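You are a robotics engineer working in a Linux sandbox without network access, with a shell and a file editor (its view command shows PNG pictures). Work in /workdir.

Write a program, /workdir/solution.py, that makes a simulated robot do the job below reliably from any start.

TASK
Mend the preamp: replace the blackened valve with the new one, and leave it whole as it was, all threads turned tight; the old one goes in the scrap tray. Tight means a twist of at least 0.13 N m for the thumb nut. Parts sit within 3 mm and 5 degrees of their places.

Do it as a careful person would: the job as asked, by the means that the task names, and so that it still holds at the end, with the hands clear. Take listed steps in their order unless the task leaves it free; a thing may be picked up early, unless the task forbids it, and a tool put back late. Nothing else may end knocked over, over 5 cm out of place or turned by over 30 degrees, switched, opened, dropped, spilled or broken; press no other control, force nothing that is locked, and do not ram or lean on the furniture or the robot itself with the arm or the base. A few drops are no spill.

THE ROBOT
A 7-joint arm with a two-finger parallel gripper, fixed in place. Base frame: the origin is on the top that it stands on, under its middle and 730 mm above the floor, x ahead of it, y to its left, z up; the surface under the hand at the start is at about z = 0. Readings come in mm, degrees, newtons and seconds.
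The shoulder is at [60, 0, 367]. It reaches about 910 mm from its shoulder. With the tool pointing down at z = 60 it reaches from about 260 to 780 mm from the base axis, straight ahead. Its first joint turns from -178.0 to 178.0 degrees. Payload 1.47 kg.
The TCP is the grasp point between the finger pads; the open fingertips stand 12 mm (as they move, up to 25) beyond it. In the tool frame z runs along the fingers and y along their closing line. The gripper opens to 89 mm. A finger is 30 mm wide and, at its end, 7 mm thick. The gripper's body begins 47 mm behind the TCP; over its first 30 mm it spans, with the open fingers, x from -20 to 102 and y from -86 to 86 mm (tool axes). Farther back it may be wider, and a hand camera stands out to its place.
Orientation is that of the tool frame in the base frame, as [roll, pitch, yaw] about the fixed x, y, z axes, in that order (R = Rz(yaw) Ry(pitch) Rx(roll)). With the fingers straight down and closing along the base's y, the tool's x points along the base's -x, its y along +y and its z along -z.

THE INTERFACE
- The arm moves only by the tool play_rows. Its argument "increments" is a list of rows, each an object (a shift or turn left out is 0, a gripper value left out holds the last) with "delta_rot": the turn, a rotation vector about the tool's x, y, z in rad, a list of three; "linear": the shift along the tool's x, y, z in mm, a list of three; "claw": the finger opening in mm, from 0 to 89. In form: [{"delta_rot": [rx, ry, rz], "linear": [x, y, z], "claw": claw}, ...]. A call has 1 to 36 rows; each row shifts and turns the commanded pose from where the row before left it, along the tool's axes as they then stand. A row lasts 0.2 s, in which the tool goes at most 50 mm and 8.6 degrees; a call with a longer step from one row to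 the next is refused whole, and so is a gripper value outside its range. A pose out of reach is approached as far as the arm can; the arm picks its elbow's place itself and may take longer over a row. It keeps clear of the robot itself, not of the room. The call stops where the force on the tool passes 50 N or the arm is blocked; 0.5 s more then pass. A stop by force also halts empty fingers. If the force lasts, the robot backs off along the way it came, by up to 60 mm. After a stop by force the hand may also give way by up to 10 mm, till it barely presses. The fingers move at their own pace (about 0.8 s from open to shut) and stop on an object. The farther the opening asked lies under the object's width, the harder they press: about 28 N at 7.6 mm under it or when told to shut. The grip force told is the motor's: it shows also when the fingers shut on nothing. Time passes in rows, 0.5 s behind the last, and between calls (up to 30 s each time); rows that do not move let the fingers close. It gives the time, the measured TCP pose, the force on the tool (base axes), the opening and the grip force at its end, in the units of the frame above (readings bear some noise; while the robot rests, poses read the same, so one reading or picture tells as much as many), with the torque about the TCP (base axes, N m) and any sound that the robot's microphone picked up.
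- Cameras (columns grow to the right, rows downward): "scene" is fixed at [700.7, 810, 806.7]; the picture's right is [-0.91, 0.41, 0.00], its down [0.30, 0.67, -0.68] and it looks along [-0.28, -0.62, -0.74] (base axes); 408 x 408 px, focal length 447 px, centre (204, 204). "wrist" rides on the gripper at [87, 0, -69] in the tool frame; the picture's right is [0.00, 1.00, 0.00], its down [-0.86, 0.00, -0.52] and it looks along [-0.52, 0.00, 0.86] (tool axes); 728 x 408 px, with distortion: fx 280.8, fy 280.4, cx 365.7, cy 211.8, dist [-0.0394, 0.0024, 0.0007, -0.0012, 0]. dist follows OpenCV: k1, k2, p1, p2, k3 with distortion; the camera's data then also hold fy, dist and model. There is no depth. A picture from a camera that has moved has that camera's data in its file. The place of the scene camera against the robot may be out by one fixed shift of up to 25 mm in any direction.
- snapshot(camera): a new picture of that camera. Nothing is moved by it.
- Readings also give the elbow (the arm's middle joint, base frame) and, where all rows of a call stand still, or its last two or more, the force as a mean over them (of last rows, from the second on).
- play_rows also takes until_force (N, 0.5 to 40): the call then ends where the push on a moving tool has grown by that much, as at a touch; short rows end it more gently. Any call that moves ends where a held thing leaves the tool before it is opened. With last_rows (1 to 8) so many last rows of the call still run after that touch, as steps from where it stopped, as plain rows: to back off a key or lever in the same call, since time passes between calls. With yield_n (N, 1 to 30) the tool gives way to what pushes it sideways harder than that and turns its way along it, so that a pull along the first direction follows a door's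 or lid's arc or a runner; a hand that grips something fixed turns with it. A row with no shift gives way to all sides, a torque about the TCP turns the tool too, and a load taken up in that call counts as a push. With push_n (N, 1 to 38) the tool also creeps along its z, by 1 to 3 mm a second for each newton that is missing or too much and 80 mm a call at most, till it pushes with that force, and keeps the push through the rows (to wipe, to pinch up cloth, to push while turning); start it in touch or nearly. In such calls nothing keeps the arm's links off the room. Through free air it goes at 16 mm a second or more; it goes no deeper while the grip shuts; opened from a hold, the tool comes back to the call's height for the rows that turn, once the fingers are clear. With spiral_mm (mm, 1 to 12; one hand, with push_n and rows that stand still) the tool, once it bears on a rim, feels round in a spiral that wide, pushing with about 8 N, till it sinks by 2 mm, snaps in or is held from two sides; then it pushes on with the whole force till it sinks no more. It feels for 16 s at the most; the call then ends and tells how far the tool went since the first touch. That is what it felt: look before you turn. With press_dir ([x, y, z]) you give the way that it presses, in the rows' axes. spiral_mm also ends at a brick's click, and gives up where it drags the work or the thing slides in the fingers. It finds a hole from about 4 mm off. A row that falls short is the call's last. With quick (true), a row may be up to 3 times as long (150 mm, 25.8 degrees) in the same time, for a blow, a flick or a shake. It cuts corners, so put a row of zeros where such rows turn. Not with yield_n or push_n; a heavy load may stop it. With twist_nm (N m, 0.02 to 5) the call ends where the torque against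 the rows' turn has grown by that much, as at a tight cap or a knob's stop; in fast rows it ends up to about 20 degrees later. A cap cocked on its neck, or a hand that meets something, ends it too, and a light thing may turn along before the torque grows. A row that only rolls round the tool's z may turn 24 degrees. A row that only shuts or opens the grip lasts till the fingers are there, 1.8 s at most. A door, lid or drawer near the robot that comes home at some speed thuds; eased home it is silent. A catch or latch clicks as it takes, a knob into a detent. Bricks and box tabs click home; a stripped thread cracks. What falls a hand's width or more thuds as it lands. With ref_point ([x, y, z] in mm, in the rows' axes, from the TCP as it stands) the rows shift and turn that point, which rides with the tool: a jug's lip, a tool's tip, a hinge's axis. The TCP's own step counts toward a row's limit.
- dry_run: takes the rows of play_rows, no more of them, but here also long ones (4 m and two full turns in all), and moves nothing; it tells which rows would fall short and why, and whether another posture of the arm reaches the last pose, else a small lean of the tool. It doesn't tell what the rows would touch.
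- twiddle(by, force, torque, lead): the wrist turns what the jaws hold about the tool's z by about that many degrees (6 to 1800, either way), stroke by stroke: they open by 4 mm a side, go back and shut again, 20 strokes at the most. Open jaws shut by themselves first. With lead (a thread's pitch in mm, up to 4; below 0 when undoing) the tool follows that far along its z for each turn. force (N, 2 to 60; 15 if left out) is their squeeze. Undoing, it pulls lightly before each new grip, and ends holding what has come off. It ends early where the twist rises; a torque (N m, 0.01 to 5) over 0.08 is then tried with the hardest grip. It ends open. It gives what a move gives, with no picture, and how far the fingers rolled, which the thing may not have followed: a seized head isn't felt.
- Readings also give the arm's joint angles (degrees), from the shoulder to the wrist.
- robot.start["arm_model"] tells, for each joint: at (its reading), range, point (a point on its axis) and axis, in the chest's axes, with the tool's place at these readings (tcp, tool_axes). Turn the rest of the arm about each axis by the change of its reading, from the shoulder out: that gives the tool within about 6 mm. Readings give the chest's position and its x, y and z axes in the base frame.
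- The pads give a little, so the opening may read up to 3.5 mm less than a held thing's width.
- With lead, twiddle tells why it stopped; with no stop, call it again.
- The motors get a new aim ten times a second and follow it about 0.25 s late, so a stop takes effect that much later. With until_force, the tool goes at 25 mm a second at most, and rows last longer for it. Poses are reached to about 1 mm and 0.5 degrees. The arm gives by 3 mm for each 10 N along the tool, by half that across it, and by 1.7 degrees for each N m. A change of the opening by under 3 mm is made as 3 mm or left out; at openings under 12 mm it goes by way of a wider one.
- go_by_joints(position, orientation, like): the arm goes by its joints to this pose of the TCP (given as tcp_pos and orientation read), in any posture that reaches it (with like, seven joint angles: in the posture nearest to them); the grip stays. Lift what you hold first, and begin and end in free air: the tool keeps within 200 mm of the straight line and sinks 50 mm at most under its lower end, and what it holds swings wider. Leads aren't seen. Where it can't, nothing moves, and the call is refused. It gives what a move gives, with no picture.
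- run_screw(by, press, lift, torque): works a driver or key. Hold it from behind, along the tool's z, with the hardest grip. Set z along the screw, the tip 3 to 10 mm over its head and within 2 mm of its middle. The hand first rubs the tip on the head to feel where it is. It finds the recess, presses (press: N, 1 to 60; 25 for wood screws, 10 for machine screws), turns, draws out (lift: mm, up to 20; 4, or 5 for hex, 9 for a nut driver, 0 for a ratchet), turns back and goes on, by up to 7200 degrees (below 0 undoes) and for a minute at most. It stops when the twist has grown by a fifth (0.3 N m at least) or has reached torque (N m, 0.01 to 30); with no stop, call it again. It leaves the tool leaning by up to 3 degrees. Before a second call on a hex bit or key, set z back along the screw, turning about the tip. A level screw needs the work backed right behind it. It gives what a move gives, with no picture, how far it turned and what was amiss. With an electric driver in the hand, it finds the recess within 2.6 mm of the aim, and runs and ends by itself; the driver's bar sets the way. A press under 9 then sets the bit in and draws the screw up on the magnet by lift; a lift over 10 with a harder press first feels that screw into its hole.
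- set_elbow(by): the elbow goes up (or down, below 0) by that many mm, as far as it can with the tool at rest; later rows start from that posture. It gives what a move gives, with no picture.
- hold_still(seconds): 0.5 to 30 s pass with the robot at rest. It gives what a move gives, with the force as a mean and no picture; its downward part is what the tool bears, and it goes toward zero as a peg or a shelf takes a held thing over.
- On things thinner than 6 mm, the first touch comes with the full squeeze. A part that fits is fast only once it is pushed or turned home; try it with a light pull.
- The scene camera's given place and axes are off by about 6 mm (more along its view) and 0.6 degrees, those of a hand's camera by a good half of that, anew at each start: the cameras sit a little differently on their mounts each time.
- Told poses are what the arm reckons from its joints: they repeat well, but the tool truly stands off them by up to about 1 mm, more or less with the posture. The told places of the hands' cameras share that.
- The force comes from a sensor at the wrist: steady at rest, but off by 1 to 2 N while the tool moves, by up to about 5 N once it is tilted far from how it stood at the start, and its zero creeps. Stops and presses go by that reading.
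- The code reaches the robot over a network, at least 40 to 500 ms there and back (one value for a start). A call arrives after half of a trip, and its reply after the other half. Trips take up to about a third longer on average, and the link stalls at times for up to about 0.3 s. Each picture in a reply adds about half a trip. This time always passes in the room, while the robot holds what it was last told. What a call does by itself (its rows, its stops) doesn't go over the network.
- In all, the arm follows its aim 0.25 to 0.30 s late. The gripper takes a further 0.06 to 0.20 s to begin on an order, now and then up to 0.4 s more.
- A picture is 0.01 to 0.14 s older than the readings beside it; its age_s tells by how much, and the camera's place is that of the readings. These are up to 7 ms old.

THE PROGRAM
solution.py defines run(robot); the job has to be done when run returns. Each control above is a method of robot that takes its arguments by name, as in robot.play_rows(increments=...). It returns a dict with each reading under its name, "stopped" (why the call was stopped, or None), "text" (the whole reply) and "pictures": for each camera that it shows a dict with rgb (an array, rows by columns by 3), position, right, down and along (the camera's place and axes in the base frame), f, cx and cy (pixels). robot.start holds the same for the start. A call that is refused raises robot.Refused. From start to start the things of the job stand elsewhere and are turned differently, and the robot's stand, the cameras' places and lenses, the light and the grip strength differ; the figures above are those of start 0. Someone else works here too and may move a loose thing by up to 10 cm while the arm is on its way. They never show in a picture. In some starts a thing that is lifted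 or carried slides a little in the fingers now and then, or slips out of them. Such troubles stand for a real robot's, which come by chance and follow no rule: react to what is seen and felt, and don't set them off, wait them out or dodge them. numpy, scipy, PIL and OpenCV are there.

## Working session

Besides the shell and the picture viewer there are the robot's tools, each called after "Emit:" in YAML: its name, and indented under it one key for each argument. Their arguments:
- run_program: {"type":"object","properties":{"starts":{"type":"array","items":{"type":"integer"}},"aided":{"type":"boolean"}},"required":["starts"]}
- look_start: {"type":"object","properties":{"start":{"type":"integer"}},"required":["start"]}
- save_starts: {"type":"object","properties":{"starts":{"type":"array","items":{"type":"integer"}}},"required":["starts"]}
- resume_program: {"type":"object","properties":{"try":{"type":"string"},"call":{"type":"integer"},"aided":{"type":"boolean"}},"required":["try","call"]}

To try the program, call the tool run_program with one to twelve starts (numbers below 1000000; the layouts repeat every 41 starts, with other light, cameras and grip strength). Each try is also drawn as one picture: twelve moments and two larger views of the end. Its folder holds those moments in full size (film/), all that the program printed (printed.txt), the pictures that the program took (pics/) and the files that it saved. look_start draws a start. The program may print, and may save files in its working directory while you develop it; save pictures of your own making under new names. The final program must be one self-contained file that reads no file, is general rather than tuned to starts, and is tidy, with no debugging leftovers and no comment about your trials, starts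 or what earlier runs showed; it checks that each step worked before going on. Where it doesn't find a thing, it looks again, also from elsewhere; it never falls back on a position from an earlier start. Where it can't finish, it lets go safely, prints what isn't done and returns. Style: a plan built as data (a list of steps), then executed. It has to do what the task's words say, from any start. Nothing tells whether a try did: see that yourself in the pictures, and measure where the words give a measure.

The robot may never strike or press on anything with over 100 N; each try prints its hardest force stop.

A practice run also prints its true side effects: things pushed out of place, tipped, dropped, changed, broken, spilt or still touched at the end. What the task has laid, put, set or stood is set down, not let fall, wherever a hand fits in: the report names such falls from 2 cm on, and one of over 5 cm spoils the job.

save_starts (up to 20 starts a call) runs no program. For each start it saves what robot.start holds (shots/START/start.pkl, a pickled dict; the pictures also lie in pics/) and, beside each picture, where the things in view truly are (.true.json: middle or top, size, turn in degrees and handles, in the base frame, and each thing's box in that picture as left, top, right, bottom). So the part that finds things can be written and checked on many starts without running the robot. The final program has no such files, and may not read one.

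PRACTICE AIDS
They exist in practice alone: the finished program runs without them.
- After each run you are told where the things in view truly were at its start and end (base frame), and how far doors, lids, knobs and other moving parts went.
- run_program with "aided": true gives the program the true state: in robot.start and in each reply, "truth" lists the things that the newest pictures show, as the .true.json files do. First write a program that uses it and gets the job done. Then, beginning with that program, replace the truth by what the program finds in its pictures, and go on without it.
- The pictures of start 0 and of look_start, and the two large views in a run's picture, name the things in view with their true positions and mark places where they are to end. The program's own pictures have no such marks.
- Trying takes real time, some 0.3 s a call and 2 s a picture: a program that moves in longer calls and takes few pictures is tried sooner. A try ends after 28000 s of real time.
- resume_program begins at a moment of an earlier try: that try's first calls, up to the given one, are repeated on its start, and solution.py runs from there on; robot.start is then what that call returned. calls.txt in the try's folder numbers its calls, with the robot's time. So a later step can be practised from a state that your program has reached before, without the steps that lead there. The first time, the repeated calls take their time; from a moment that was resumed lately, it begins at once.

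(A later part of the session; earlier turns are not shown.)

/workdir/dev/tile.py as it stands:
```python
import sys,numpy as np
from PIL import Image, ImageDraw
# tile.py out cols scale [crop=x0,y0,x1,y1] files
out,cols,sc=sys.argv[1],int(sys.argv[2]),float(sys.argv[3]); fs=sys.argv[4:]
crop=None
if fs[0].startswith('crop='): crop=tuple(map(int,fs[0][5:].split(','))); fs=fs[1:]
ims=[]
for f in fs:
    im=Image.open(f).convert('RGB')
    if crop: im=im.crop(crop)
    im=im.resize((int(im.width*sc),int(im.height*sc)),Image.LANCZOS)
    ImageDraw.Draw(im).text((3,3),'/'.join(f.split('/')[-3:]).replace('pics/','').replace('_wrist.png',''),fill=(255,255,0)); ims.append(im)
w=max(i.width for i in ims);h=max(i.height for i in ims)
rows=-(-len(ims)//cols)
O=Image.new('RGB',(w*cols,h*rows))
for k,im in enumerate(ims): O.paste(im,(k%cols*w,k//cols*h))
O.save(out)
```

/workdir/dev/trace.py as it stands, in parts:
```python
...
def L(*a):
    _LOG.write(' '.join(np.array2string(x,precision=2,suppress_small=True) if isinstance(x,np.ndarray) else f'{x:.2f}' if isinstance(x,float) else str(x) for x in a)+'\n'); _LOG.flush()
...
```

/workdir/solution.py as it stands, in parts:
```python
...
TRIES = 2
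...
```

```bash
        self.seat(new, [], PIN, 5.5, 7.0, VALVE_OPEN - 6)
        self.press_home(new)
        self.let_go(new, VALVE_OPEN - 6)

    def press_home(self, valve):
        """Push a valve whose pins have found their holes till it snaps in, giving way sideways."""
        arm, bench = self.arm, self.bench
        for _ in range(10):
            self.go(arm.aim.shifted(np.clip(0.3 * arm.force * (1, 1, 0), -1, 1) - 2.5 * UP), rest=2)
            height = (arm.pose @ bench.grasp).p[2] - bench.home(valve).p[2]
            if "snap" in arm.text or arm.force[2] > 30:
                break
        self.go(Pose(arm.pose.p, arm.aim.R))
        if height > 2.5:
            self.go(arm.aim.raised(HOVER), step=4)
            raise Failed("the new valve doesn't go home")

    def recover(self):
        """After a failure: get the hand clear and empty, and take a fresh look at the bench."""
        arm = self.arm
        arm.aim = arm.pose
        if not self.bench.held:
            arm.grip(max(arm.gap + 14, NUT_OPEN) if arm.gap < 70 else arm.gap)
        if arm.aim.p[2] < CRUISE - HOVER:
            self.touch(arm.aim.backed(HOVER), force=15, step=5)
        if self.bench.held:
            self.put_aside()
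        self.survey()


# ------------------------------------------------------------------- the plan

TRIES = 4


def make_plan(job):
    """The steps in their order: what each is called, what does it, and on what."""
    left, right = job.bench.nuts
    return [
        ("find the things on the bench", job.survey),
        ("calibrate the hand camera", job.calibrate),
        ("take off the left thumb nut", job.remove_nut, left),
        ("take off the right thumb nut", job.remove_nut, right),
        ("take off the guard", job.remove_guard),
        ("tell which valve is blackened", job.tell_valves_apart),
        ("pull the blackened valve", job.pull_old_valve),
        ("lay the blackened valve in the scrap tray", job.scrap_old_valve),
        ("fit the new valve", job.fit_new_valve),
        ("put the guard back", job.fit_guard),
        ("screw on the left thumb nut", job.fit_nut, left),
        ("screw on the right thumb nut", job.fit_nut, right),
    ]


def carry_out(job, name, action, *arguments):
    """Do a step, recovering and trying again if it fails; tell whether it worked."""
    for attempt in range(TRIES):
        try:
            if attempt:
                job.recover()
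            action(*arguments)
            return True
        except Failed as trouble:
            print(f"Trying to {name}: {trouble}.")
    return False


def run(robot):
    job = Job(robot)
    plan = make_plan(job)
    for number, step in enumerate(plan):
        if not carry_out(job, *step):
            print("Not done: " + "; ".join(name for name, *_ in plan[number:]) + ".")
            return
    print("The preamp is mended.")
E
python - <<'E'
p='/workdir/src/20_arm.py'; s=open(p).read()
s=s.replace('''reply["text"], reply["stopped"]
''','''reply["text"], reply["stopped"]
        self.lost = "left the" in (self.stopped or "")
''')
s=s.replace('''    def swing(self''','''    def twiddle(self, degrees, torque):
        """Turn a nut on by up to some degrees; tell whether the twist rose to the torque."""
        self.note(self.robot.twiddle(by=degrees, torque=torque, lead=PITCH, force=30))
        self.aim = self.pose
        return "rose to the torque" in self.text

    def swing(self''')
open(p,'w').write(s)
E
cat > dev/trace.py <<'E'


# ---- development trace
import pickle as _pk, time as _tm, traceback as _tb
_LOG=open('trace.txt','w'); _TRUTH=[]; _VIEWS=[]
def L(*a):
    _LOG.write(' '.join(np.array2string(x,precision=2,suppress_small=True) if isinstance(x,np.ndarray) else f'{x:.2f}' if isinstance(x,float) else str(x) for x in a)+'\n'); _LOG.flush()
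class _Robot:
    def __init__(s,r): s.r=r; s.start=r.start; s.Refused=r.Refused; s.n=0
    def __getattr__(s,name):
        f=getattr(s.r,name)
        def g(**k):
            s.n+=1; o=f(**k); x=o['text'].split('chest axes')[1].split('\n')[1:]
            opts={a:b for a,b in k.items() if a not in('increments','position','orientation','like','camera')}
            import sys; fr=sys._getframe(1); st=[]
            while fr and len(st)<12:
                if fr.f_code.co_name not in('play','go','move','carry_out','run','g','w','<module>','_run0'): st.append(fr.f_code.co_name)
                if fr.f_code.co_name=='carry_out': break
                fr=fr.f_back
            L(f'#{s.n}',o['t'],'<'.join(st[:3]),opts or '',o['tcp_pos'],'q7',round(o['joint angles'][6]),'F',o['wrist_force'],'Mz',o['moment'][2],'gap',o['finger_gap'],'STOP '+o['stopped'][:110] if o['stopped'] else '',' | '.join(l[:160] for l in x if l and not l.startswith(('mean','picture','stopped'))))
            if o.get('truth'): _TRUTH[:]=o['truth']
            return o
        return g
def _wrap(cls,name,after):
    f=getattr(cls,name)
    def w(s,*a,**k):
        r=f(s,*a,**k); after(s,r,*a); return r
    setattr(cls,name,w)
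def _truth(part):
    p=part.pose((0,0,25)) if 'valve' in part.name else part.pose((0,18,0)) if part.name=='preamp' else part.pose.p
    c=[t for t in _TRUTH if part.name.split()[-1] in t['name'].split()[-1:]]
    if not c: return ''
    t=min(c,key=lambda t:np.linalg.norm(np.array(t.get('centre',t.get('top')))[:2]-p[:2]))
    return f"err {np.round(p[:2]-t.get('centre',t.get('top'))[:2],1)} true z {t.get('centre',t.get('top'))[2]} yaw {t['yaw']} tilt {t.get('tilt')}"
def _seen(s,r,part,*a): L('   seen',part.name,r,*((part.pose.p,part.pose.yaw,_truth(part)) if r else ()))
_wrap(Bench,'spot',_seen); _wrap(Bench,'confirm',_seen)
_wrap(Handler,'check_grasp',lambda s,r,v:L('   grasp',s.bench.grasp.p,np.degrees(Rotation.from_matrix(s.bench.grasp.R).as_euler('xyz'))))
_wrap(Handler,'hold',lambda s,r,*a:L('   hold',s.bench.grasp.p,np.degrees(Rotation.from_matrix(s.bench.grasp.R).as_euler('xyz'))))
def _keep(s,v):
    b=s.bench; _VIEWS.append(dict(n=s.arm.robot.n,told=(v.told.p,v.told.R),mount=v.mount.copy(),tool=(v.tool.p,v.tool.R),gap=s.arm.gap,wood=b.wood,truth=list(_TRUTH),held=b.held and b.held.name,grasp=b.held and (b.grasp.p,b.grasp.R),
        parts={p.name:(p.fitted,p.pose and (p.pose.p,p.pose.R)) for p in b.parts}))
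_wrap(Handler,'look',_keep)
_fit0=fit
def fit(views,model,pose,*a,**k):
    r=_fit0(views,model,pose,*a,**k); L('   fit',len(model.points),'match',float(r[1]),'moved',r[0].p-pose.p,np.degrees(turn_between(pose.R,r[0].R))); return r
_search0=Sight.search
def _search(s,*a,**k):
    r=_search0(s,*a,**k); L('   search',[(round(x[0],2),np.round(x[1].p[:2]).astype(int).tolist()) for x in r]); return r
Sight.search=_search
_stripe0=stripe_angle
def stripe_angle(v,p):
    r=_stripe0(v,p); L('   stripe',r,None if r is None else wrap(r+p.yaw),[(t['yaw']) for t in _TRUTH if t['name']=='valve']); return r
_carry0=carry_out
def carry_out(job,name,*a):
    L('==',name,round(_tm.process_time())); return _carry0(job,name,*a)
_F0=Failed.__init__
def _F(s,m): _F0(s,m); L('   FAILED',m)
Failed.__init__=_F
_run0=run
def run(robot):
    try: _run0(_Robot(robot))
    finally: _pk.dump(_VIEWS,open('views.pkl','wb'))
E
cat > dev/mk.sh <<'E'
#!/bin/bash
cd /workdir && cat src/*.py dev/trace.py "$@" > solution.py && python -m pyflakes solution.py 2>/dev/null; python -c "import ast;ast.parse(open('/workdir/solution.py').read())"
E
chmod +x dev/mk.sh; dev/mk.sh; sed -i 's/^TRIES = 4/TRIES = 2/' solution.py; wc -l solution.py
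```

```text
1726 solution.py
```

Emit:
run_program:
  starts: [0]
  aided: true

```text
start 0: the program crashed; ended at 5 s after 3 calls; force stops 0; side effects: none; picture: runs/020_start0/film.png
truly, at the start (base frame, mm): valve preamp middle [554.0, 371.0, 58.0], turned -114.0 degrees; valve guard middle [538.0, 379.0, 100.0], turned -114.0 degrees; valve middle [550.0, 406.0, 61.0], turned -114.0 degrees; valve middle [405.0, 238.0, 15.0], turned 122.0 degrees; thumb nut middle [570.0, 454.0, 112.0], turned -114.0 degrees; thumb nut middle [505.0, 304.0, 112.0], turned -114.0 degrees; blackened valve middle [526.0, 351.0, 61.0], turned -114.0 degrees; scrap tray top [498.0, 67.0, 4.0], turned 67.0 degrees
truly, at the end (base frame, mm): valve preamp middle [554.0, 371.0, 58.0], turned -114.0 degrees; valve guard middle [538.0, 379.0, 100.0], turned -114.0 degrees; valve middle [550.0, 406.0, 61.0], turned -114.0 degrees; valve middle [405.0, 238.0, 15.0], turned 122.0 degrees; thumb nut middle [570.0, 454.0, 112.0], turned -114.0 degrees; thumb nut middle [505.0, 304.0, 112.0], turned -114.0 degrees; blackened valve middle [526.0, 351.0, 61.0], turned -114.0 degrees; scrap tray top [498.0, 67.0, 4.0], turned 67.0 degrees
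Traceback (most recent call last):
  File "solution.py", line 1725, in run
    try: _run0(_Robot(robot))
         ~~~~~^^^^^^^^^^^^^^^
  File "solution.py", line 1661, in run
    if not carry_out(job, *step):
           ~~~~~~~~~^^^^^^^^^^^^
  File "solution.py", line 1719, in carry_out
    L('==',name,round(_tm.process_time())); return _carry0(job,name,*a)
                                                   ~~~~~~~^^^^^^^^^^^^^
  File "solution.py", line 1650, in carry_out
    action(*arguments)
    ~~~~~~^^^^^^^^^^^^
  File "solution.py", line 1056, in survey
    views += [self.view_from_above(self.bearing + offset, *place) for offset, *place in places]
              ~~~~~~~~~~~~~~~~~~~~^^^^^^^^^^^^^^^^^^^^^^^^^^^^^^^
  File "solution.py", line 1037, in view_from_above
    return self.look()
           ~~~~~~~~~^^
  File "solution.py", line 1691, in w
    r=f(s,*a,**k); after(s,r,*a); return r
  File "solution.py", line 1023, in look
    view = self.arm.look()
  File "solution.py", line 1000, in look
    view = View(self.robot.snapshot(camera="wrist")["pictures"]["wrist"], self.mount)
                ~~~~~~~~~~~~~~~~~~~^^^^^^^^^^^^^^^^
  File "solution.py", line 1677, in g
    s.n+=1; o=f(**k); x=o['text'].split('chest axes')[1].split('\n')[1:]
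                        ~~~~~~~~~~~~~~~~~~~~~~~~~~~~~^^^
IndexError: list index out of range
```

```bash
cd /workdir && wc -l src/* && python - <<'E'
p='dev/trace.py'; s=open(p).read()
s=s.replace('''s.n+=1; o=f(**k); x=o['text'].split('chest axes')[1].split('\\n')[1:]
''','''s.n+=1; o=f(**k)
            if o.get('truth'): _TRUTH[:]=o['truth']
            if name=='snapshot': L(f'#{s.n} look'); return o
            x=o['text'].split('chest axes')[-1].split('\\n')[1:]
''')
open(p,'w').write(s)
E
cat > dev/mk.sh <<'E'
#!/bin/bash
# mk.sh [tries] [extra files]
cd /workdir && T=${1:-4}; shift; cat src/*.py dev/trace.py "$@" | sed "s/^TRIES = 4/TRIES = $T/" > solution.py && python -c "import ast;ast.parse(open('/workdir/solution.py').read())"
E
dev/mk.sh 2
```

```text
  129 src/00_head.py
  318 src/10_fit.py
  229 src/12_things.py
   80 src/14_ground.py
   89 src/16_bench.py
  160 src/20_arm.py
  255 src/30_hand.py
  404 src/40_job.py
 1664 total
```

Emit:
run_program:
  starts: [0]
  aided: true

```text
start 0: the program ran to its end; ended at 440 s after 229 calls; force stops 0; side effects: preamp valve2 is still touched; picture: runs/021_start0/film.png
truly, at the start (base frame, mm): valve preamp middle [554.0, 371.0, 58.0], turned -114.0 degrees; valve guard middle [538.0, 379.0, 100.0], turned -114.0 degrees; valve middle [550.0, 406.0, 61.0], turned -114.0 degrees; valve middle [405.0, 238.0, 15.0], turned 122.0 degrees; thumb nut middle [570.0, 454.0, 112.0], turned -114.0 degrees; thumb nut middle [505.0, 304.0, 112.0], turned -114.0 degrees; blackened valve middle [526.0, 351.0, 61.0], turned -114.0 degrees; scrap tray top [498.0, 67.0, 4.0], turned 67.0 degrees
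truly, at the end (base frame, mm): valve preamp middle [553.0, 372.0, 58.0], turned -114.0 degrees; valve guard middle [600.0, 151.0, 5.0], turned 150.0 degrees; valve middle [549.0, 406.0, 61.0], turned -114.0 degrees; valve middle [483.0, 211.0, 46.0], turned 16.0 degrees; thumb nut middle [598.0, 229.0, 7.0], turned -102.0 degrees; thumb nut middle [644.0, 287.0, 7.0], turned -118.0 degrees; scrap tray middle [498.0, 67.0, 13.0], turned 67.0 degrees; valve block middle [716.0, 225.0, 10.0], turned -135.0 degrees; noise module middle [424.0, -109.0, 26.0], turned -138.0 degrees; preamp leaflet middle [726.0, -43.0, 133.0], turned -129.0 degrees; modular synth case middle [245.0, -175.0, 22.0], turned -135.0 degrees
Trying to take off the left thumb nut: the left thumb nut slipped out of the jaws.
Trying to lay the blackened valve in the scrap tray: the scrap tray isn't where it was.
Trying to fit the new valve: the new valve doesn't sit well in the jaws.
Trying to fit the new valve: there is no room to set the new valve down.
Not done: fit the new valve; put the guard back; screw on the left thumb nut; screw on the right thumb nut.
```

```bash
cd /workdir && cut -c1-230 runs/021_start0/trace.txt | awk '/^#/ && /unscrew/ && !/STOP/ {n++; if (n>6) next} {print}' | sed -n '1,125p'
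```

```text
== find the things on the bench 0
#1 1.70 survey  [238.0, 416.6, 331.6] q7 -113 F [0.0, 0.0, -0.2] Mz 0.00 gap 0.00  
#2 4.90 swing<view_from_above<survey  [376.7, 275.3, 389.8] q7 -1 F [0.3, 0.1, -0.5] Mz 0.01 gap 0.00  
#3 look
#4 7.70 swing<view_from_above<survey  [591.4, 204.1, 390.2] q7 0 F [0.2, -0.1, -0.2] Mz 0.01 gap 0.00  
#5 look
#6 10.60 swing<view_from_above<survey  [480.2, 8.0, 389.8] q7 0 F [0.3, -0.3, -0.3] Mz 0.02 gap 0.00  
#7 look
   search [(0.82, [542, 377]), (0.7, [548, 392]), (0.67, [534, 359]), (0.52, [443, -448])]
   seen preamp True [542.32 376.81   0.  ] -114.50 err [ 4.7 -1.7] true z 58.0 yaw -114.0 tilt 0
   search [(0.93, [500, 66]), (0.74, [464, 82]), (0.73, [512, 38]), (0.72, [540, 49])]
   seen scrap tray True [500.5  66.5   0. ] 66.00 err [ 2.5 -0.5] true z 4.0 yaw 67.0 tilt None
   search [(0.87, [393, 215]), (0.62, [360, -115]), (0.61, [403, 240]), (0.54, [78, 780])]
   search [(0.53, [360, -142]), (0.52, [67, 794]), (0.52, [341, -122]), (0.51, [396, 226])]
   seen new valve True [393.39 215.22  15.3 ] 51.50 err [ 3.9 -3.2] true z 15.0 yaw 122.0 tilt 92
== calibrate the hand camera 2
#8 13.70 travel<calibrate  [480.3, 7.7, 389.8] q7 0 F [0.3, -0.2, -0.2] Mz 0.01 gap 0.00  
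#9 17.30 swing<travel<calibrate  [542.3, 377.2, 240.0] q7 -136 F [-0.2, -0.4, 0.0] Mz 0.00 gap 0.00  
#10 18.90 travel<calibrate  [542.7, 377.4, 240.3] q7 -135 F [-0.2, -0.3, 0.2] Mz 0.01 gap 49.60  
#11 look
#12 20.80 roll<calibrate  [542.8, 377.6, 239.9] q7 -51 F [0.2, 0.2, 0.3] Mz 0.00 gap 49.60  
#13 22.10 calibrate  [542.2, 377.4, 179.7] q7 -52 F [0.0, -0.3, 0.0] Mz 0.00 gap 49.60  
#14 look
#15 24.10 roll<calibrate  [542.7, 377.5, 180.1] q7 30 F [0.2, 0.0, -0.3] Mz 0.01 gap 49.60  
#16 25.30 calibrate  [542.8, 377.6, 180.1] q7 30 F [0.2, -0.1, -0.2] Mz 0.01 gap 49.60  
#17 look
#18 27.90 roll<calibrate  [542.8, 377.1, 180.6] q7 113 F [0.2, -0.3, 0.0] Mz 0.01 gap 49.60  
#19 29.20 calibrate  [542.7, 376.7, 239.5] q7 114 F [0.2, -0.1, 0.0] Mz 0.01 gap 49.60  
#20 look
   search [(0.75, [539, 380]), (0.67, [522, 354]), (0.6, [549, 404]), (0.5, [532, 325])]
   seen preamp True [538.69 379.81   0.  ] -116.50 err [0.8 0.8] true z 58.0 yaw -114.0 tilt 0
   fit 514 match 0.92 moved [-1.99 -1.79 -0.  ] [-0.   -0.    2.86]
== take off the left thumb nut 3
#21 30.90 travel<straddle<unscrew  [542.4, 376.3, 239.9] q7 114 F [0.1, 0.0, -0.2] Mz 0.01 gap 49.60  
#22 34.10 swing<travel<straddle  [569.2, 452.9, 229.7] q7 0 F [0.2, -0.2, 0.0] Mz 0.01 gap 49.60  
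#23 35.30 travel<straddle<unscrew  [569.4, 452.7, 177.9] q7 0 F [0.1, 0.0, 0.0] Mz 0.00 gap 31.60  
#24 look
   fit 514 match 0.83 moved [-0.14 -0.38 -0.15] [-0.09 -0.13 -0.11]
   seen preamp True [536.55 377.64  -0.15] -113.75 err [-1.  -0.6] true z 58.0 yaw -114.0 tilt 0
#25 36.80 straddle<unscrew<remove_nut  [569.8, 452.8, 157.5] q7 0 F [0.0, -0.3, 0.1] Mz -0.01 gap 31.60  
#26 38.90 touch<touch<straddle {'until_force': 6} [570.0, 452.9, 132.2] q7 0 F [0.3, 0.0, 0.2] Mz 0.01 gap 31.60  
#27 41.20 roll<unscrew<remove_nut  [569.2, 452.9, 132.0] q7 139 F [0.0, -0.1, 0.1] Mz 0.01 gap 31.60  
#28 42.50 grip<unscrew<remove_nut  [570.6, 452.5, 133.2] q7 139 F [2.0, -0.7, 1.4] Mz -0.01 gap 19.50  
#29 46.00 roll<unscrew<remove_nut  [570.5, 452.6, 133.5] q7 -138 F [2.9, -0.7, 0.4] Mz -0.01 gap 19.20  
#48 101.40 touch<unscrew<remove_nut {'until_force': 3.5} [569.9, 452.6, 141.4] q7 -138 F [-0.2, -0.6, -0.1] Mz 0.02 gap 20.10 STOP stopped in row 4: the force on the tool changed by as much as was asked; the commanded pose now lie
   hold [ 0.   0.  27.5] [180.   0.   0.]
#55 117.30 travel<park<put_aside  [569.8, 453.1, 179.5] q7 -138 F [-0.1, -0.2, -0.1] Mz 0.00 gap 18.90  
#56 121.90 swing<travel<park  [599.6, 224.2, 179.5] q7 57 F [0.0, -0.1, 0.3] Mz 0.01 gap 0.00 STOP the held thing left the tool; the commanded pose is now the measured one heard: thud
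   FAILED the arm was stopped on its way: the held thing left the tool; the commanded pose is now the measured one
   FAILED the left thumb nut slipped out of the jaws
#57 123.30 grip<recover  [599.4, 225.0, 178.6] q7 57 F [0.3, 0.0, -0.1] Mz 0.01 gap 31.90  
#58 126.10 touch<touch<recover {'until_force': 15} [599.3, 224.6, 223.7] q7 57 F [0.0, 0.0, -0.2] Mz 0.00 gap 31.90  
#59 127.70 survey<recover  [599.0, 224.6, 329.7] q7 56 F [-0.1, 0.3, 0.3] Mz 0.01 gap 0.00  
#60 130.00 swing<view_from_above<survey  [376.9, 274.9, 389.9] q7 0 F [0.4, 0.1, 0.2] Mz 0.02 gap 0.00  
#61 look
#62 132.20 swing<view_from_above<survey  [592.1, 203.3, 389.7] q7 0 F [0.1, 0.5, 0.3] Mz -0.01 gap 0.00  
#63 look
#64 134.30 swing<view_from_above<survey  [479.4, 6.8, 389.2] q7 0 F [0.3, -0.2, 0.0] Mz 0.01 gap 0.00  
#65 look
   search [(0.87, [536, 376]), (0.71, [546, 399]), (0.59, [528, 355]), (0.51, [440, -450])]
   seen preamp True [535.82 375.81   0.  ] -114.00 err [-1.7 -3.5] true z 58.0 yaw -113.0 tilt 0
   search [(0.91, [493, 66]), (0.73, [462, 66]), (0.73, [527, 76]), (0.72, [504, 40])]
   seen scrap tray True [493.  66.   0.] 67.00 err [-5. -1.] true z 4.0 yaw 67.0 tilt None
   search [(0.85, [596, 228]), (0.55, [463, 325]), (0.47, [496, 386]), (0.45, [528, 302])]
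   seen left thumb nut True [596.5 228.5   0. ] -5.50 err [-1.5 -0.5] true z 7.0 yaw -102.0 tilt 0
   search [(0.92, [384, 221]), (0.64, [400, 235]), (0.57, [369, -129]), (0.56, [59, 790])]
   search [(0.54, [62, 802]), (0.53, [386, 224]), (0.52, [357, -143]), (0.41, [68, 753])]
   seen new valve True [383.72 221.39  15.3 ] 44.00 err [-3.3  0.8] true z 15.0 yaw 122.0 tilt 92
== take off the right thumb nut 5
#67 139.50 swing<travel<straddle  [501.6, 301.7, 179.1] q7 1 F [0.1, 0.4, 0.1] Mz 0.01 gap 0.00  
#69 look
   fit 456 match 0.88 moved [ 0.52  1.98 -0.58] [-0.   -0.12  0.65]
   seen preamp True [536.33 377.79  -0.58] -113.35 err [-1.1 -1.3] true z 58.0 yaw -113.0 tilt 0
#71 144.50 touch<touch<straddle {'until_force': 6} [503.6, 303.0, 131.8] q7 1 F [0.1, 0.0, 0.4] Mz 0.01 gap 31.90  
#93 204.90 touch<unscrew<remove_nut {'until_force': 3.5} [503.8, 302.7, 140.1] q7 -134 F [-0.3, -1.0, 0.0] Mz 0.02 gap 18.90 STOP stopped in row 4: the force on the tool changed by as much as was asked; the commanded pose now lies
   hold [-0.   0.  27.5] [180.   0.   0.]
#100 220.10 travel<park<put_aside  [503.6, 302.8, 180.3] q7 -136 F [-0.2, -0.2, -0.3] Mz 0.00 gap 20.10  
#101 225.20 swing<travel<park  [645.0, 285.1, 179.9] q7 70 F [0.0, -0.4, -0.1] Mz 0.01 gap 20.10  
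#102 226.80 travel<park<put_aside  [645.0, 284.8, 71.6] q7 71 F [0.1, -0.1, -0.3] Mz 0.00 gap 20.10  
#103 look
#104 228.90 set_down<park<put_aside  [646.0, 285.1, 38.7] q7 71 F [0.0, -0.3, 0.0] Mz 0.00 gap 19.20  
#105 231.20 touch<touch<set_down {'until_force': 3.0} [646.1, 285.4, 27.1] q7 71 F [-0.2, -0.5, 0.8] Mz 0.02 gap 19.20 STOP stopped in row 8: the force on the tool changed by as much as was asked; the commanded pose now lies on th
#106 232.90 set_down<park<put_aside  [644.8, 285.2, 27.2] q7 71 F [-0.3, -0.4, 2.0] Mz 0.00 gap 19.20  
#107 234.20 grip<set_down<park  [645.1, 285.0, 26.2] q7 71 F [0.1, -0.2, 0.0] Mz 0.00 gap 32.50  
#108 235.60 set_down<park<put_aside  [645.0, 285.0, 70.9] q7 71 F [-0.2, -0.2, -0.2] Mz 0.00 gap 32.50  
== take off the guard 6
#109 237.30 travel<approach<lift_out  [645.4, 285.4, 179.1] q7 71 F [0.3, -0.2, 0.4] Mz 0.01 gap 32.50  
#110 239.90 swing<travel<approach  [536.0, 378.5, 179.5] q7 152 F [-0.1, -0.1, 0.1] Mz 0.00 gap 32.50  
#111 241.40 travel<approach<lift_out  [536.6, 378.1, 165.1] q7 152 F [0.0, -0.3, 0.2] Mz 0.00 gap 60.50  
#112 look
   fit 398 match 0.96 moved [-0.27  0.3   0.04] [ 0.08 -0.06 -0.24]
   seen preamp True [536.06 378.09   0.04] -113.58 err [-1.4 -1.1] true z 58.0 yaw -114.0 tilt 0
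#113 242.70 close_on<lift_out<remove_guard  [535.9, 377.9, 154.0] q7 152 F [-0.2, -0.4, 0.4] Mz 0.01 gap 60.50  
#114 245.30 touch<touch<close_on {'until_force': 6} [536.0, 378.5, 120.2] q7 152 F [-0.1, -0.1, 0.8] Mz 0.00 gap 60.50  
#115 247.20 grip<close_on<lift_out  [536.4, 378.0, 120.5] q7 152 F [2.5, -0.4, 0.4] Mz 0.03 gap 44.00  
#116 249.50 touch<lift_out<remove_guard {'until_force': 6} [535.9, 379.1, 136.3] q7 152 F [-0.1, -0.2, -0.8] Mz 0.00 gap 44.00  
   hold [ 0.73  0.   14.86] [-180.     -0.1    -0.12]
#117 250.60 lift_out<remove_guard  [536.1, 378.4, 161.2] q7 152 F [0.0, -0.1, -0.5] Mz 0.00 gap 44.00  
#118 252.00 travel<park<put_aside  [535.3, 378.2, 178.7] q7 152 F [-0.1, 0.0, -0.9] Mz 0.01 gap 44.00  
#119 258.60 swing<travel<park  [600.7, 149.1, 180.1] q7 -133 F [0.1, -0.3, -0.6] Mz 0.01 gap 44.00  
#120 260.10 travel<park<put_aside  [600.7, 150.0, 70.3] q7 -133 F [0.0, -0.1, -0.6] Mz 0.01 gap 44.00  
#121 look
#122 261.60 set_down<park<put_aside  [600.6, 149.9, 33.4] q7 -133 F [0.2, -0.4, -0.8] Mz 0.01 gap 44.00  
#123 263.70 touch<touch<set_down {'until_force': 3.0} [601.2, 149.6, 25.6] q7 -132 F [0.2, -0.5, 0.1] Mz 0.03 gap 44.00 STOP stopped in row 7: the force on the tool changed by as much as was asked; the commanded pose now lies on t
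#124 264.70 set_down<park<put_aside  [600.4, 150.0, 26.3] q7 -132 F [0.0, -0.3, -0.7] Mz 0.01 gap 44.00  
#125 265.80 grip<set_down<park  [600.6, 150.0, 26.5] q7 -132 F [0.1, -0.5, 0.1] Mz 0.01 gap 59.50  
#126 267.20 set_down<park<put_aside  [600.4, 149.8, 71.4] q7 -132 F [-0.1, -0.2, 0.2] Mz 0.00 gap 59.50  
== tell which valve is blackened 7
== pull the blackened valve 7
#127 268.80 travel<approach<lift_out  [600.7, 149.0, 180.3] q7 -132 F [-0.2, -0.2, 0.6] Mz 0.01 gap 59.50  
#128 275.20 swing<travel<approach  [524.5, 350.4, 180.2] q7 150 F [0.1, -0.3, 0.3] Mz 0.01 gap 59.50  
#129 276.40 travel<approach<lift_out  [524.1, 350.4, 135.4] q7 150 F [-0.4, -0.5, 0.3] Mz 0.01 gap 45.60  
#130 look
   fit 184 match 0.98 moved [ 0.14  0.1  -0.35] [ 0.08 -0.02  0.03]
   seen preamp True [536.2  378.19  -0.35] -113.55 err [-0.3 -1. ] true z 58.0 yaw -114.0 tilt 0
#131 277.70 close_on<lift_out<pull_old_valve  [524.4, 350.9, 122.5] q7 150 F [-0.3, -0.5, 0.3] Mz 0.00 gap 45.60  
#132 280.30 touch<touch<close_on {'until_force': 6} [523.8, 350.7, 89.3] q7 150 F [-0.1, -0.5, 0.4] Mz 0.00 gap 45.60  
#133 281.60 grip<close_on<lift_out  [525.1, 350.1, 90.0] q7 150 F [2.4, -1.2, 0.7] Mz 0.00 gap 27.60  
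#134 284.80 touch<lift_out<pull_old_valve {'until_force': 30} [524.5, 350.9, 110.7] q7 150 F [-0.2, -0.2, -0.7] Mz 0.01 gap 27.60  heard: pop
   hold [ 0.21 -0.   53.04] [180.    -0.1    0.25]
#135 285.90 lift_out<pull_old_valve  [523.6, 350.6, 135.8] q7 150 F [0.0, -0.4, -0.4] Mz 0.00 gap 27.60  
== lay the blackened valve in the scrap tray 7
#136 287.80 travel<scrap_old_valve  [523.7, 350.8, 229.6] q7 150 F [-0.1, -0.3, -0.8] Mz 0.01 gap 27.60  
#137 289.60 swing<travel<scrap_old_valve  [501.0, 84.1, 229.9] q7 150 F [-0.4, -0.4, -0.7] Mz 0.02 gap 27.60  
#138 291.10 travel<scrap_old_valve  [500.5, 83.9, 113.8] q7 155 F [-0.5, -0.5, -0.2] Mz 0.03 gap 27.60  
```

```bash
cd /workdir && cut -c1-200 runs/021_start0/trace.txt | sed -n '/^#138 /,$p' | grep -v 'survey\|travel<' | head -120
```

```text
#139 look
   search [(0.39, [568, 53]), (0.37, [450, 40]), (0.35, [514, 7]), (0.35, [551, 12])]
   seen scrap tray False
   seen scrap tray False
   FAILED the scrap tray isn't where it was
#140 294.10 touch<touch<recover {'until_force': 15} [514.7, 116.3, 143.4] q7 154 F [-0.6, -0.5, -0.6] Mz 0.06 gap 27.60  
#144 look
#145 300.20 set_down<park<put_aside  [503.1, -26.7, 54.1] q7 154 F [-0.2, -0.7, 0.0] Mz 0.00 gap 27.60  
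#146 301.90 touch<touch<set_down {'until_force': 3.0} [503.6, -26.1, 49.3] q7 155 F [-0.2, -0.4, 0.3] Mz -0.02 gap 27.60 STOP stopped in row 5: the force on the tool changed by as much as was asked; t
#147 302.90 set_down<park<put_aside  [503.6, -26.2, 49.3] q7 155 F [0.0, -0.6, 0.2] Mz -0.02 gap 27.60  
#148 304.20 grip<set_down<park  [503.2, -26.3, 50.0] q7 155 F [-0.1, -0.7, 0.1] Mz -0.03 gap 46.50  
#149 305.60 set_down<park<put_aside  [516.8, 5.1, 78.3] q7 154 F [-0.3, -0.5, 0.2] Mz 0.01 gap 46.50  
#152 look
#154 look
#156 look
   search [(0.94, [538, 382]), (0.78, [543, 395]), (0.76, [530, 366]), (0.7, [634, 331])]
   seen preamp True [537.82 382.31   0.  ] -116.00 err [1.  2.4] true z 58.0 yaw -114.0 tilt 0
   search [(0.9, [494, 66]), (0.73, [462, 66]), (0.73, [527, 76]), (0.72, [502, 42])]
   seen scrap tray True [493.5  65.5   0. ] 67.50 err [-4.5 -1.5] true z 4.0 yaw 67.0 tilt None
   search [(0.98, [598, 150]), (0.81, [560, 172]), (0.71, [637, 128]), (0.69, [523, 192])]
   seen guard True [598.5 150.   10.1] 150.00 err [-1.5 -1. ] true z 5.0 yaw 150.0 tilt 0
   search [(0.86, [640, 286]), (0.85, [596, 228]), (0.46, [848, -32]), (0.29, [779, -14])]
   seen left thumb nut True [596.5 228.5   0. ] 10.50 err [-1.5 -0.5] true z 7.0 yaw -102.0 tilt 0
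   search [(0.86, [640, 286]), (0.85, [596, 228]), (0.46, [848, -32]), (0.29, [779, -14])]
   seen right thumb nut True [640.5 286.5   0. ] 8.50 err [-3.5 -0.5] true z 7.0 yaw -118.0 tilt 0
   search [(0.92, [383, 221]), (0.72, [490, -55]), (0.68, [398, 238]), (0.59, [375, -136])]
   search [(0.54, [386, 224]), (0.53, [357, -142]), (0.52, [63, 800]), (0.5, [494, -47])]
   search [(0.62, [486, -49]), (0.44, [376, -366]), (0.43, [368, -127]), (0.42, [384, 221])]
   seen blackened valve True [490.25 -55.43  15.3 ] 66.00 err [ 0.4 -3.6] true z 15.0 yaw 9.0 tilt 92
   search [(0.92, [383, 221]), (0.72, [490, -55]), (0.68, [398, 238]), (0.59, [375, -136])]
   search [(0.54, [386, 224]), (0.53, [357, -142]), (0.52, [63, 800]), (0.5, [494, -47])]
   seen new valve True [383.22 220.89  15.3 ] 44.50 err [-4.   0.4] true z 15.0 yaw 122.0 tilt 92
#160 look
   search [(0.7, [489, -51]), (0.61, [496, -30]), (0.43, [614, -168]), (0.41, [632, -146])]
   search [(0.49, [490, -35]), (0.35, [633, -132]), (0.3, [573, -155]), (0.14, [552, 85])]
   search [(0.52, [487, -51]), (0.47, [542, 89]), (0.36, [583, 68]), (0.27, [553, 30])]
   fit 64 match 0.87 moved [ 0.33 -0.59 -0.91] [-7.61  0.41  0.  ]
   seen blackened valve True [488.83 -51.94  14.39] 75.65 err [-1.4  0. ] true z 15.0 yaw 9.0 tilt 92
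   seen blackened valve True [488.83 -51.94  14.39] 75.65 err [-1.4  0. ] true z 15.0 yaw 9.0 tilt 92
#161 329.90 close_on<pick_up<fetch_valve  [508.9, -5.4, 62.2] q7 140 F [0.0, -0.4, 0.4] Mz 0.01 gap 49.90  
#162 332.50 touch<touch<close_on {'until_force': 6} [503.9, -16.4, 30.4] q7 141 F [0.1, -0.4, 0.0] Mz -0.01 gap 49.90  
#163 333.80 grip<close_on<pick_up  [503.8, -16.3, 30.5] q7 141 F [0.0, -0.3, 0.4] Mz -0.01 gap 29.40  
   hold [30.77 -0.   28.41] [-179.42   71.19    0.61]
#164 335.20 pick_up<fetch_valve<scrap_old_valve  [503.6, -16.7, 40.6] q7 141 F [0.0, -0.6, -0.5] Mz -0.02 gap 29.40  
#165 336.30 pick_up<fetch_valve<scrap_old_valve  [509.8, -1.9, 72.1] q7 140 F [-0.2, -0.5, -0.5] Mz 0.00 gap 29.40  
#169 look
   search [(0.79, [494, 61]), (0.72, [564, 48]), (0.68, [550, 18]), (0.66, [501, 92])]
   seen scrap tray True [494.  61.   0.] 60.50 err [-4. -6.] true z 4.0 yaw 67.0 tilt None
   seen scrap tray True [494.  61.   0.] 60.50 err [-4. -6.] true z 4.0 yaw 67.0 tilt None
#170 344.10 set_down<scrap_old_valve  [488.8, 63.9, 53.1] q7 45 F [0.0, -0.6, -0.5] Mz 0.01 gap 29.40  
#171 346.40 touch<touch<set_down {'until_force': 3.0} [488.1, 63.8, 42.5] q7 45 F [0.2, -0.3, 0.3] Mz 0.01 gap 29.40 STOP stopped in row 8: the force on the tool changed by as much as was asked; the c
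#172 347.30 set_down<scrap_old_valve  [488.1, 63.9, 42.5] q7 45 F [0.3, -0.3, 0.1] Mz 0.00 gap 29.40  
#173 348.60 grip<set_down<scrap_old_valve  [488.0, 63.8, 42.4] q7 45 F [0.3, -0.2, 0.1] Mz 0.00 gap 39.70  
#174 350.20 set_down<scrap_old_valve  [483.9, 65.6, 88.6] q7 43 F [0.2, -0.2, -0.1] Mz 0.00 gap 39.70  
== fit the new valve 14
#178 look
   search [(0.9, [386, 220]), (0.54, [399, 235]), (0.39, [425, 256]), (0.27, [470, 87])]
   search [(0.5, [394, 229]), (0.44, [417, 251])]
   fit 64 match 0.85 moved [ 1.5   0.13 -0.36] [ 0.91 -0.48 -0.  ]
   seen new valve True [387.95 220.41  14.94] 47.62 err [-0.5  1.1] true z 15.0 yaw 122.0 tilt 92
   seen new valve True [387.95 220.41  14.94] 47.62 err [-0.5  1.1] true z 15.0 yaw 122.0 tilt 92
#179 357.90 close_on<pick_up<fetch_valve  [406.5, 241.3, 61.5] q7 -69 F [0.3, -0.3, -0.3] Mz 0.02 gap 49.60  
#180 360.40 touch<touch<close_on {'until_force': 6} [414.2, 249.5, 30.1] q7 -71 F [0.1, -0.5, 0.0] Mz 0.02 gap 49.60  
#181 361.80 grip<close_on<pick_up  [413.9, 249.7, 30.1] q7 -71 F [-0.1, -0.3, 0.2] Mz 0.02 gap 27.30  
   hold [-41.96  -0.     0.86] [ 0.52 67.8   0.56]
#182 363.10 pick_up<fetch_valve<stand_new_valve  [414.3, 249.8, 40.4] q7 -71 F [0.4, -0.4, -0.8] Mz 0.03 gap 27.30  
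#183 364.10 pick_up<fetch_valve<stand_new_valve  [403.4, 238.7, 72.8] q7 -70 F [0.2, -0.4, -0.9] Mz 0.01 gap 27.30  
#187 look
#188 373.10 set_down<park<stand_new_valve  [455.8, 215.1, 40.7] q7 134 F [-0.1, -0.8, -0.5] Mz 0.03 gap 27.30  
#189 374.90 touch<touch<set_down {'until_force': 3.0} [456.1, 216.0, 35.5] q7 134 F [0.0, -0.7, 0.5] Mz 0.02 gap 27.30 STOP stopped in row 5: the force on the tool changed by as much as was asked; the
#190 375.80 set_down<park<stand_new_valve  [456.1, 216.1, 36.1] q7 134 F [0.2, -0.3, -0.7] Mz 0.00 gap 27.30  
#191 377.10 grip<set_down<park  [456.1, 216.1, 36.1] q7 134 F [0.2, -0.5, -0.2] Mz 0.00 gap 45.60  
#192 378.90 set_down<park<stand_new_valve  [446.8, 230.6, 78.0] q7 132 F [-0.1, -0.5, -0.1] Mz 0.03 gap 45.60  
#196 look
   search [(0.84, [430, 254]), (0.58, [445, 232]), (0.22, [472, 121])]
   search [(0.6, [440, 242]), (0.32, [475, 139])]
   fit 64 match 0.49 moved [ 1.87 -0.05 -0.58] [-3.06  0.12 -0.  ]
   seen new valve True [431.87 254.16  14.72] -55.82 err [-3.3  3.7] true z 15.0 yaw 15.0 tilt 92
   seen new valve True [431.87 254.16  14.72] -55.82 err [-3.3  3.7] true z 15.0 yaw 15.0 tilt 92
#197 389.20 close_on<pick_up<stand_new_valve  [466.8, 195.5, 53.8] q7 -151 F [0.0, -0.5, -0.1] Mz -0.03 gap 49.60  
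#198 391.80 touch<touch<close_on {'until_force': 6} [454.8, 215.9, 30.1] q7 -152 F [0.1, -0.4, 0.2] Mz -0.01 gap 49.60  
#199 393.10 grip<close_on<pick_up  [455.3, 215.6, 30.3] q7 -152 F [0.0, -0.3, 0.3] Mz -0.02 gap 29.10  
   hold [21.04 -0.   42.84] [-179.91   46.8     0.13]
#200 394.50 pick_up<stand_new_valve<fit_new_valve  [455.1, 215.7, 40.5] q7 -152 F [0.0, -0.4, -0.8] Mz -0.02 gap 29.10  
#201 395.60 pick_up<stand_new_valve<fit_new_valve  [471.8, 187.5, 62.4] q7 -150 F [-0.1, -0.2, -0.6] Mz -0.02 gap 29.10  
#202 look
   fit 64 match 0.32 moved [ 0.79 -0.33  1.47] [0.02 0.05 0.01]
   FAILED the new valve doesn't sit well in the jaws
#203 398.70 touch<touch<recover {'until_force': 15} [488.1, 160.6, 94.5] q7 -149 F [-0.3, -0.4, -0.5] Mz -0.07 gap 29.10  
#207 look
#208 404.40 set_down<park<put_aside  [473.9, 225.2, 39.7] q7 -150 F [-0.3, -0.6, -0.6] Mz -0.05 gap 29.10  
#209 406.70 touch<touch<set_down {'until_force': 3.0} [474.7, 225.1, 30.3] q7 -150 F [-0.2, -0.9, 0.3] Mz -0.04 gap 29.10 STOP stopped in row 8: the force on the tool changed by as much as was asked; 
#210 407.60 set_down<park<put_aside  [474.8, 225.1, 31.2] q7 -150 F [0.2, -0.6, -0.4] Mz -0.02 gap 29.10  
#211 408.90 grip<set_down<park  [474.7, 225.1, 31.2] q7 -150 F [0.1, -0.5, 0.1] Mz -0.02 gap 45.90  
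#212 410.30 set_down<park<put_aside  [491.0, 197.6, 63.5] q7 -149 F [-0.4, -0.3, -0.2] Mz -0.05 gap 45.90  
#215 look
#217 look
#219 look
   search [(0.95, [539, 382]), (0.74, [528, 362]), (0.7, [634, 330]), (0.69, [551, 404])]
   seen preamp True [538.82 382.31   0.  ] -115.50 err [2.1 2.6] true z 58.0 yaw -114.0 tilt 0
   search [(0.8, [494, 65]), (0.65, [512, 40]), (0.61, [510, 100]), (0.6, [456, 81])]
   seen scrap tray True [493.5  65.    0. ] 68.00 err [-4.5 -2. ] true z 4.0 yaw 67.0 tilt None
   search [(0.98, [598, 150]), (0.79, [558, 172]), (0.71, [636, 129]), (0.69, [522, 194])]
   seen guard True [598.5 150.   10.1] 150.00 err [-1.5 -1. ] true z 5.0 yaw 150.0 tilt 0
   search [(0.87, [641, 286]), (0.85, [596, 228]), (0.44, [848, -31]), (0.3, [778, -12])]
   seen left thumb nut True [596. 228.   0.] -12.50 err [-2. -1.] true z 7.0 yaw -102.0 tilt 0
   search [(0.87, [641, 286]), (0.85, [596, 228]), (0.44, [848, -31]), (0.3, [778, -12])]
   seen right thumb nut True [641.  285.5   0. ] 2.00 err [-3.  -1.5] true z 7.0 yaw -118.0 tilt 0
   search [(0.85, [457, 262]), (0.62, [470, 240]), (0.56, [370, -130]), (0.55, [32, 790])]
   search [(0.53, [464, 244]), (0.52, [358, -142]), (0.51, [62, 800]), (0.44, [548, 424])]
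   search [(0.75, [512, 46]), (0.5, [478, 62]), (0.4, [365, -126]), (0.4, [474, -471])]
   seen blackened valve True [512.23  46.25  19.3 ] 149.00 err [-0.2 -0.9] true z 19.0 yaw -123.0 tilt 92
   search [(0.85, [457, 262]), (0.62, [470, 240]), (0.56, [370, -130]), (0.55, [32, 790])]
   search [(0.53, [464, 244]), (0.52, [358, -142]), (0.51, [62, 800]), (0.44, [548, 424])]
   seen new valve True [456.75 261.73  15.3 ] -64.50 err [0.5 1.2] true z 15.0 yaw 16.0 tilt 92
#223 look
   search [(0.82, [451, 257]), (0.58, [468, 233]), (0.42, [483, 202])]
   search [(0.66, [458, 250]), (0.4, [474, 219])]
   fit 64 match 0.88 moved [ 2.25  1.89 -0.47] [-9.78  0.28 -0.01]
   seen new valve True [452.9  258.9   14.83] -47.31 err [-1.  -0.4] true z 15.0 yaw 16.0 tilt 92
```

```bash
cd /workdir && ls runs/021_start0/pics/*wrist.png | xargs -n1 basename | tr '\n' ' '; python dev/tile.py dev/t.png 3 0.68 $(ls runs/021_start0/pics/*wrist.png | tail -12)
```

```text
000_wrist.png 003_wrist.png 006_wrist.png 009_wrist.png 014_wrist.png 017_wrist.png 021_wrist.png 025_wrist.png 030_wrist.png 080_wrist.png 082_wrist.png 084_wrist.png 089_wrist.png 131_wrist.png 142_wrist.png 152_wrist.png 162_wrist.png 172_wrist.png 177_wrist.png 186_wrist.png 188_wrist.png 190_wrist.png 195_wrist.png 204_wrist.png 214_wrist.png 224_wrist.png 234_wrist.png 240_wrist.png 245_wrist.png 254_wrist.png 256_wrist.png 258_wrist.png 263_wrist.png 269_wrist.png 
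```

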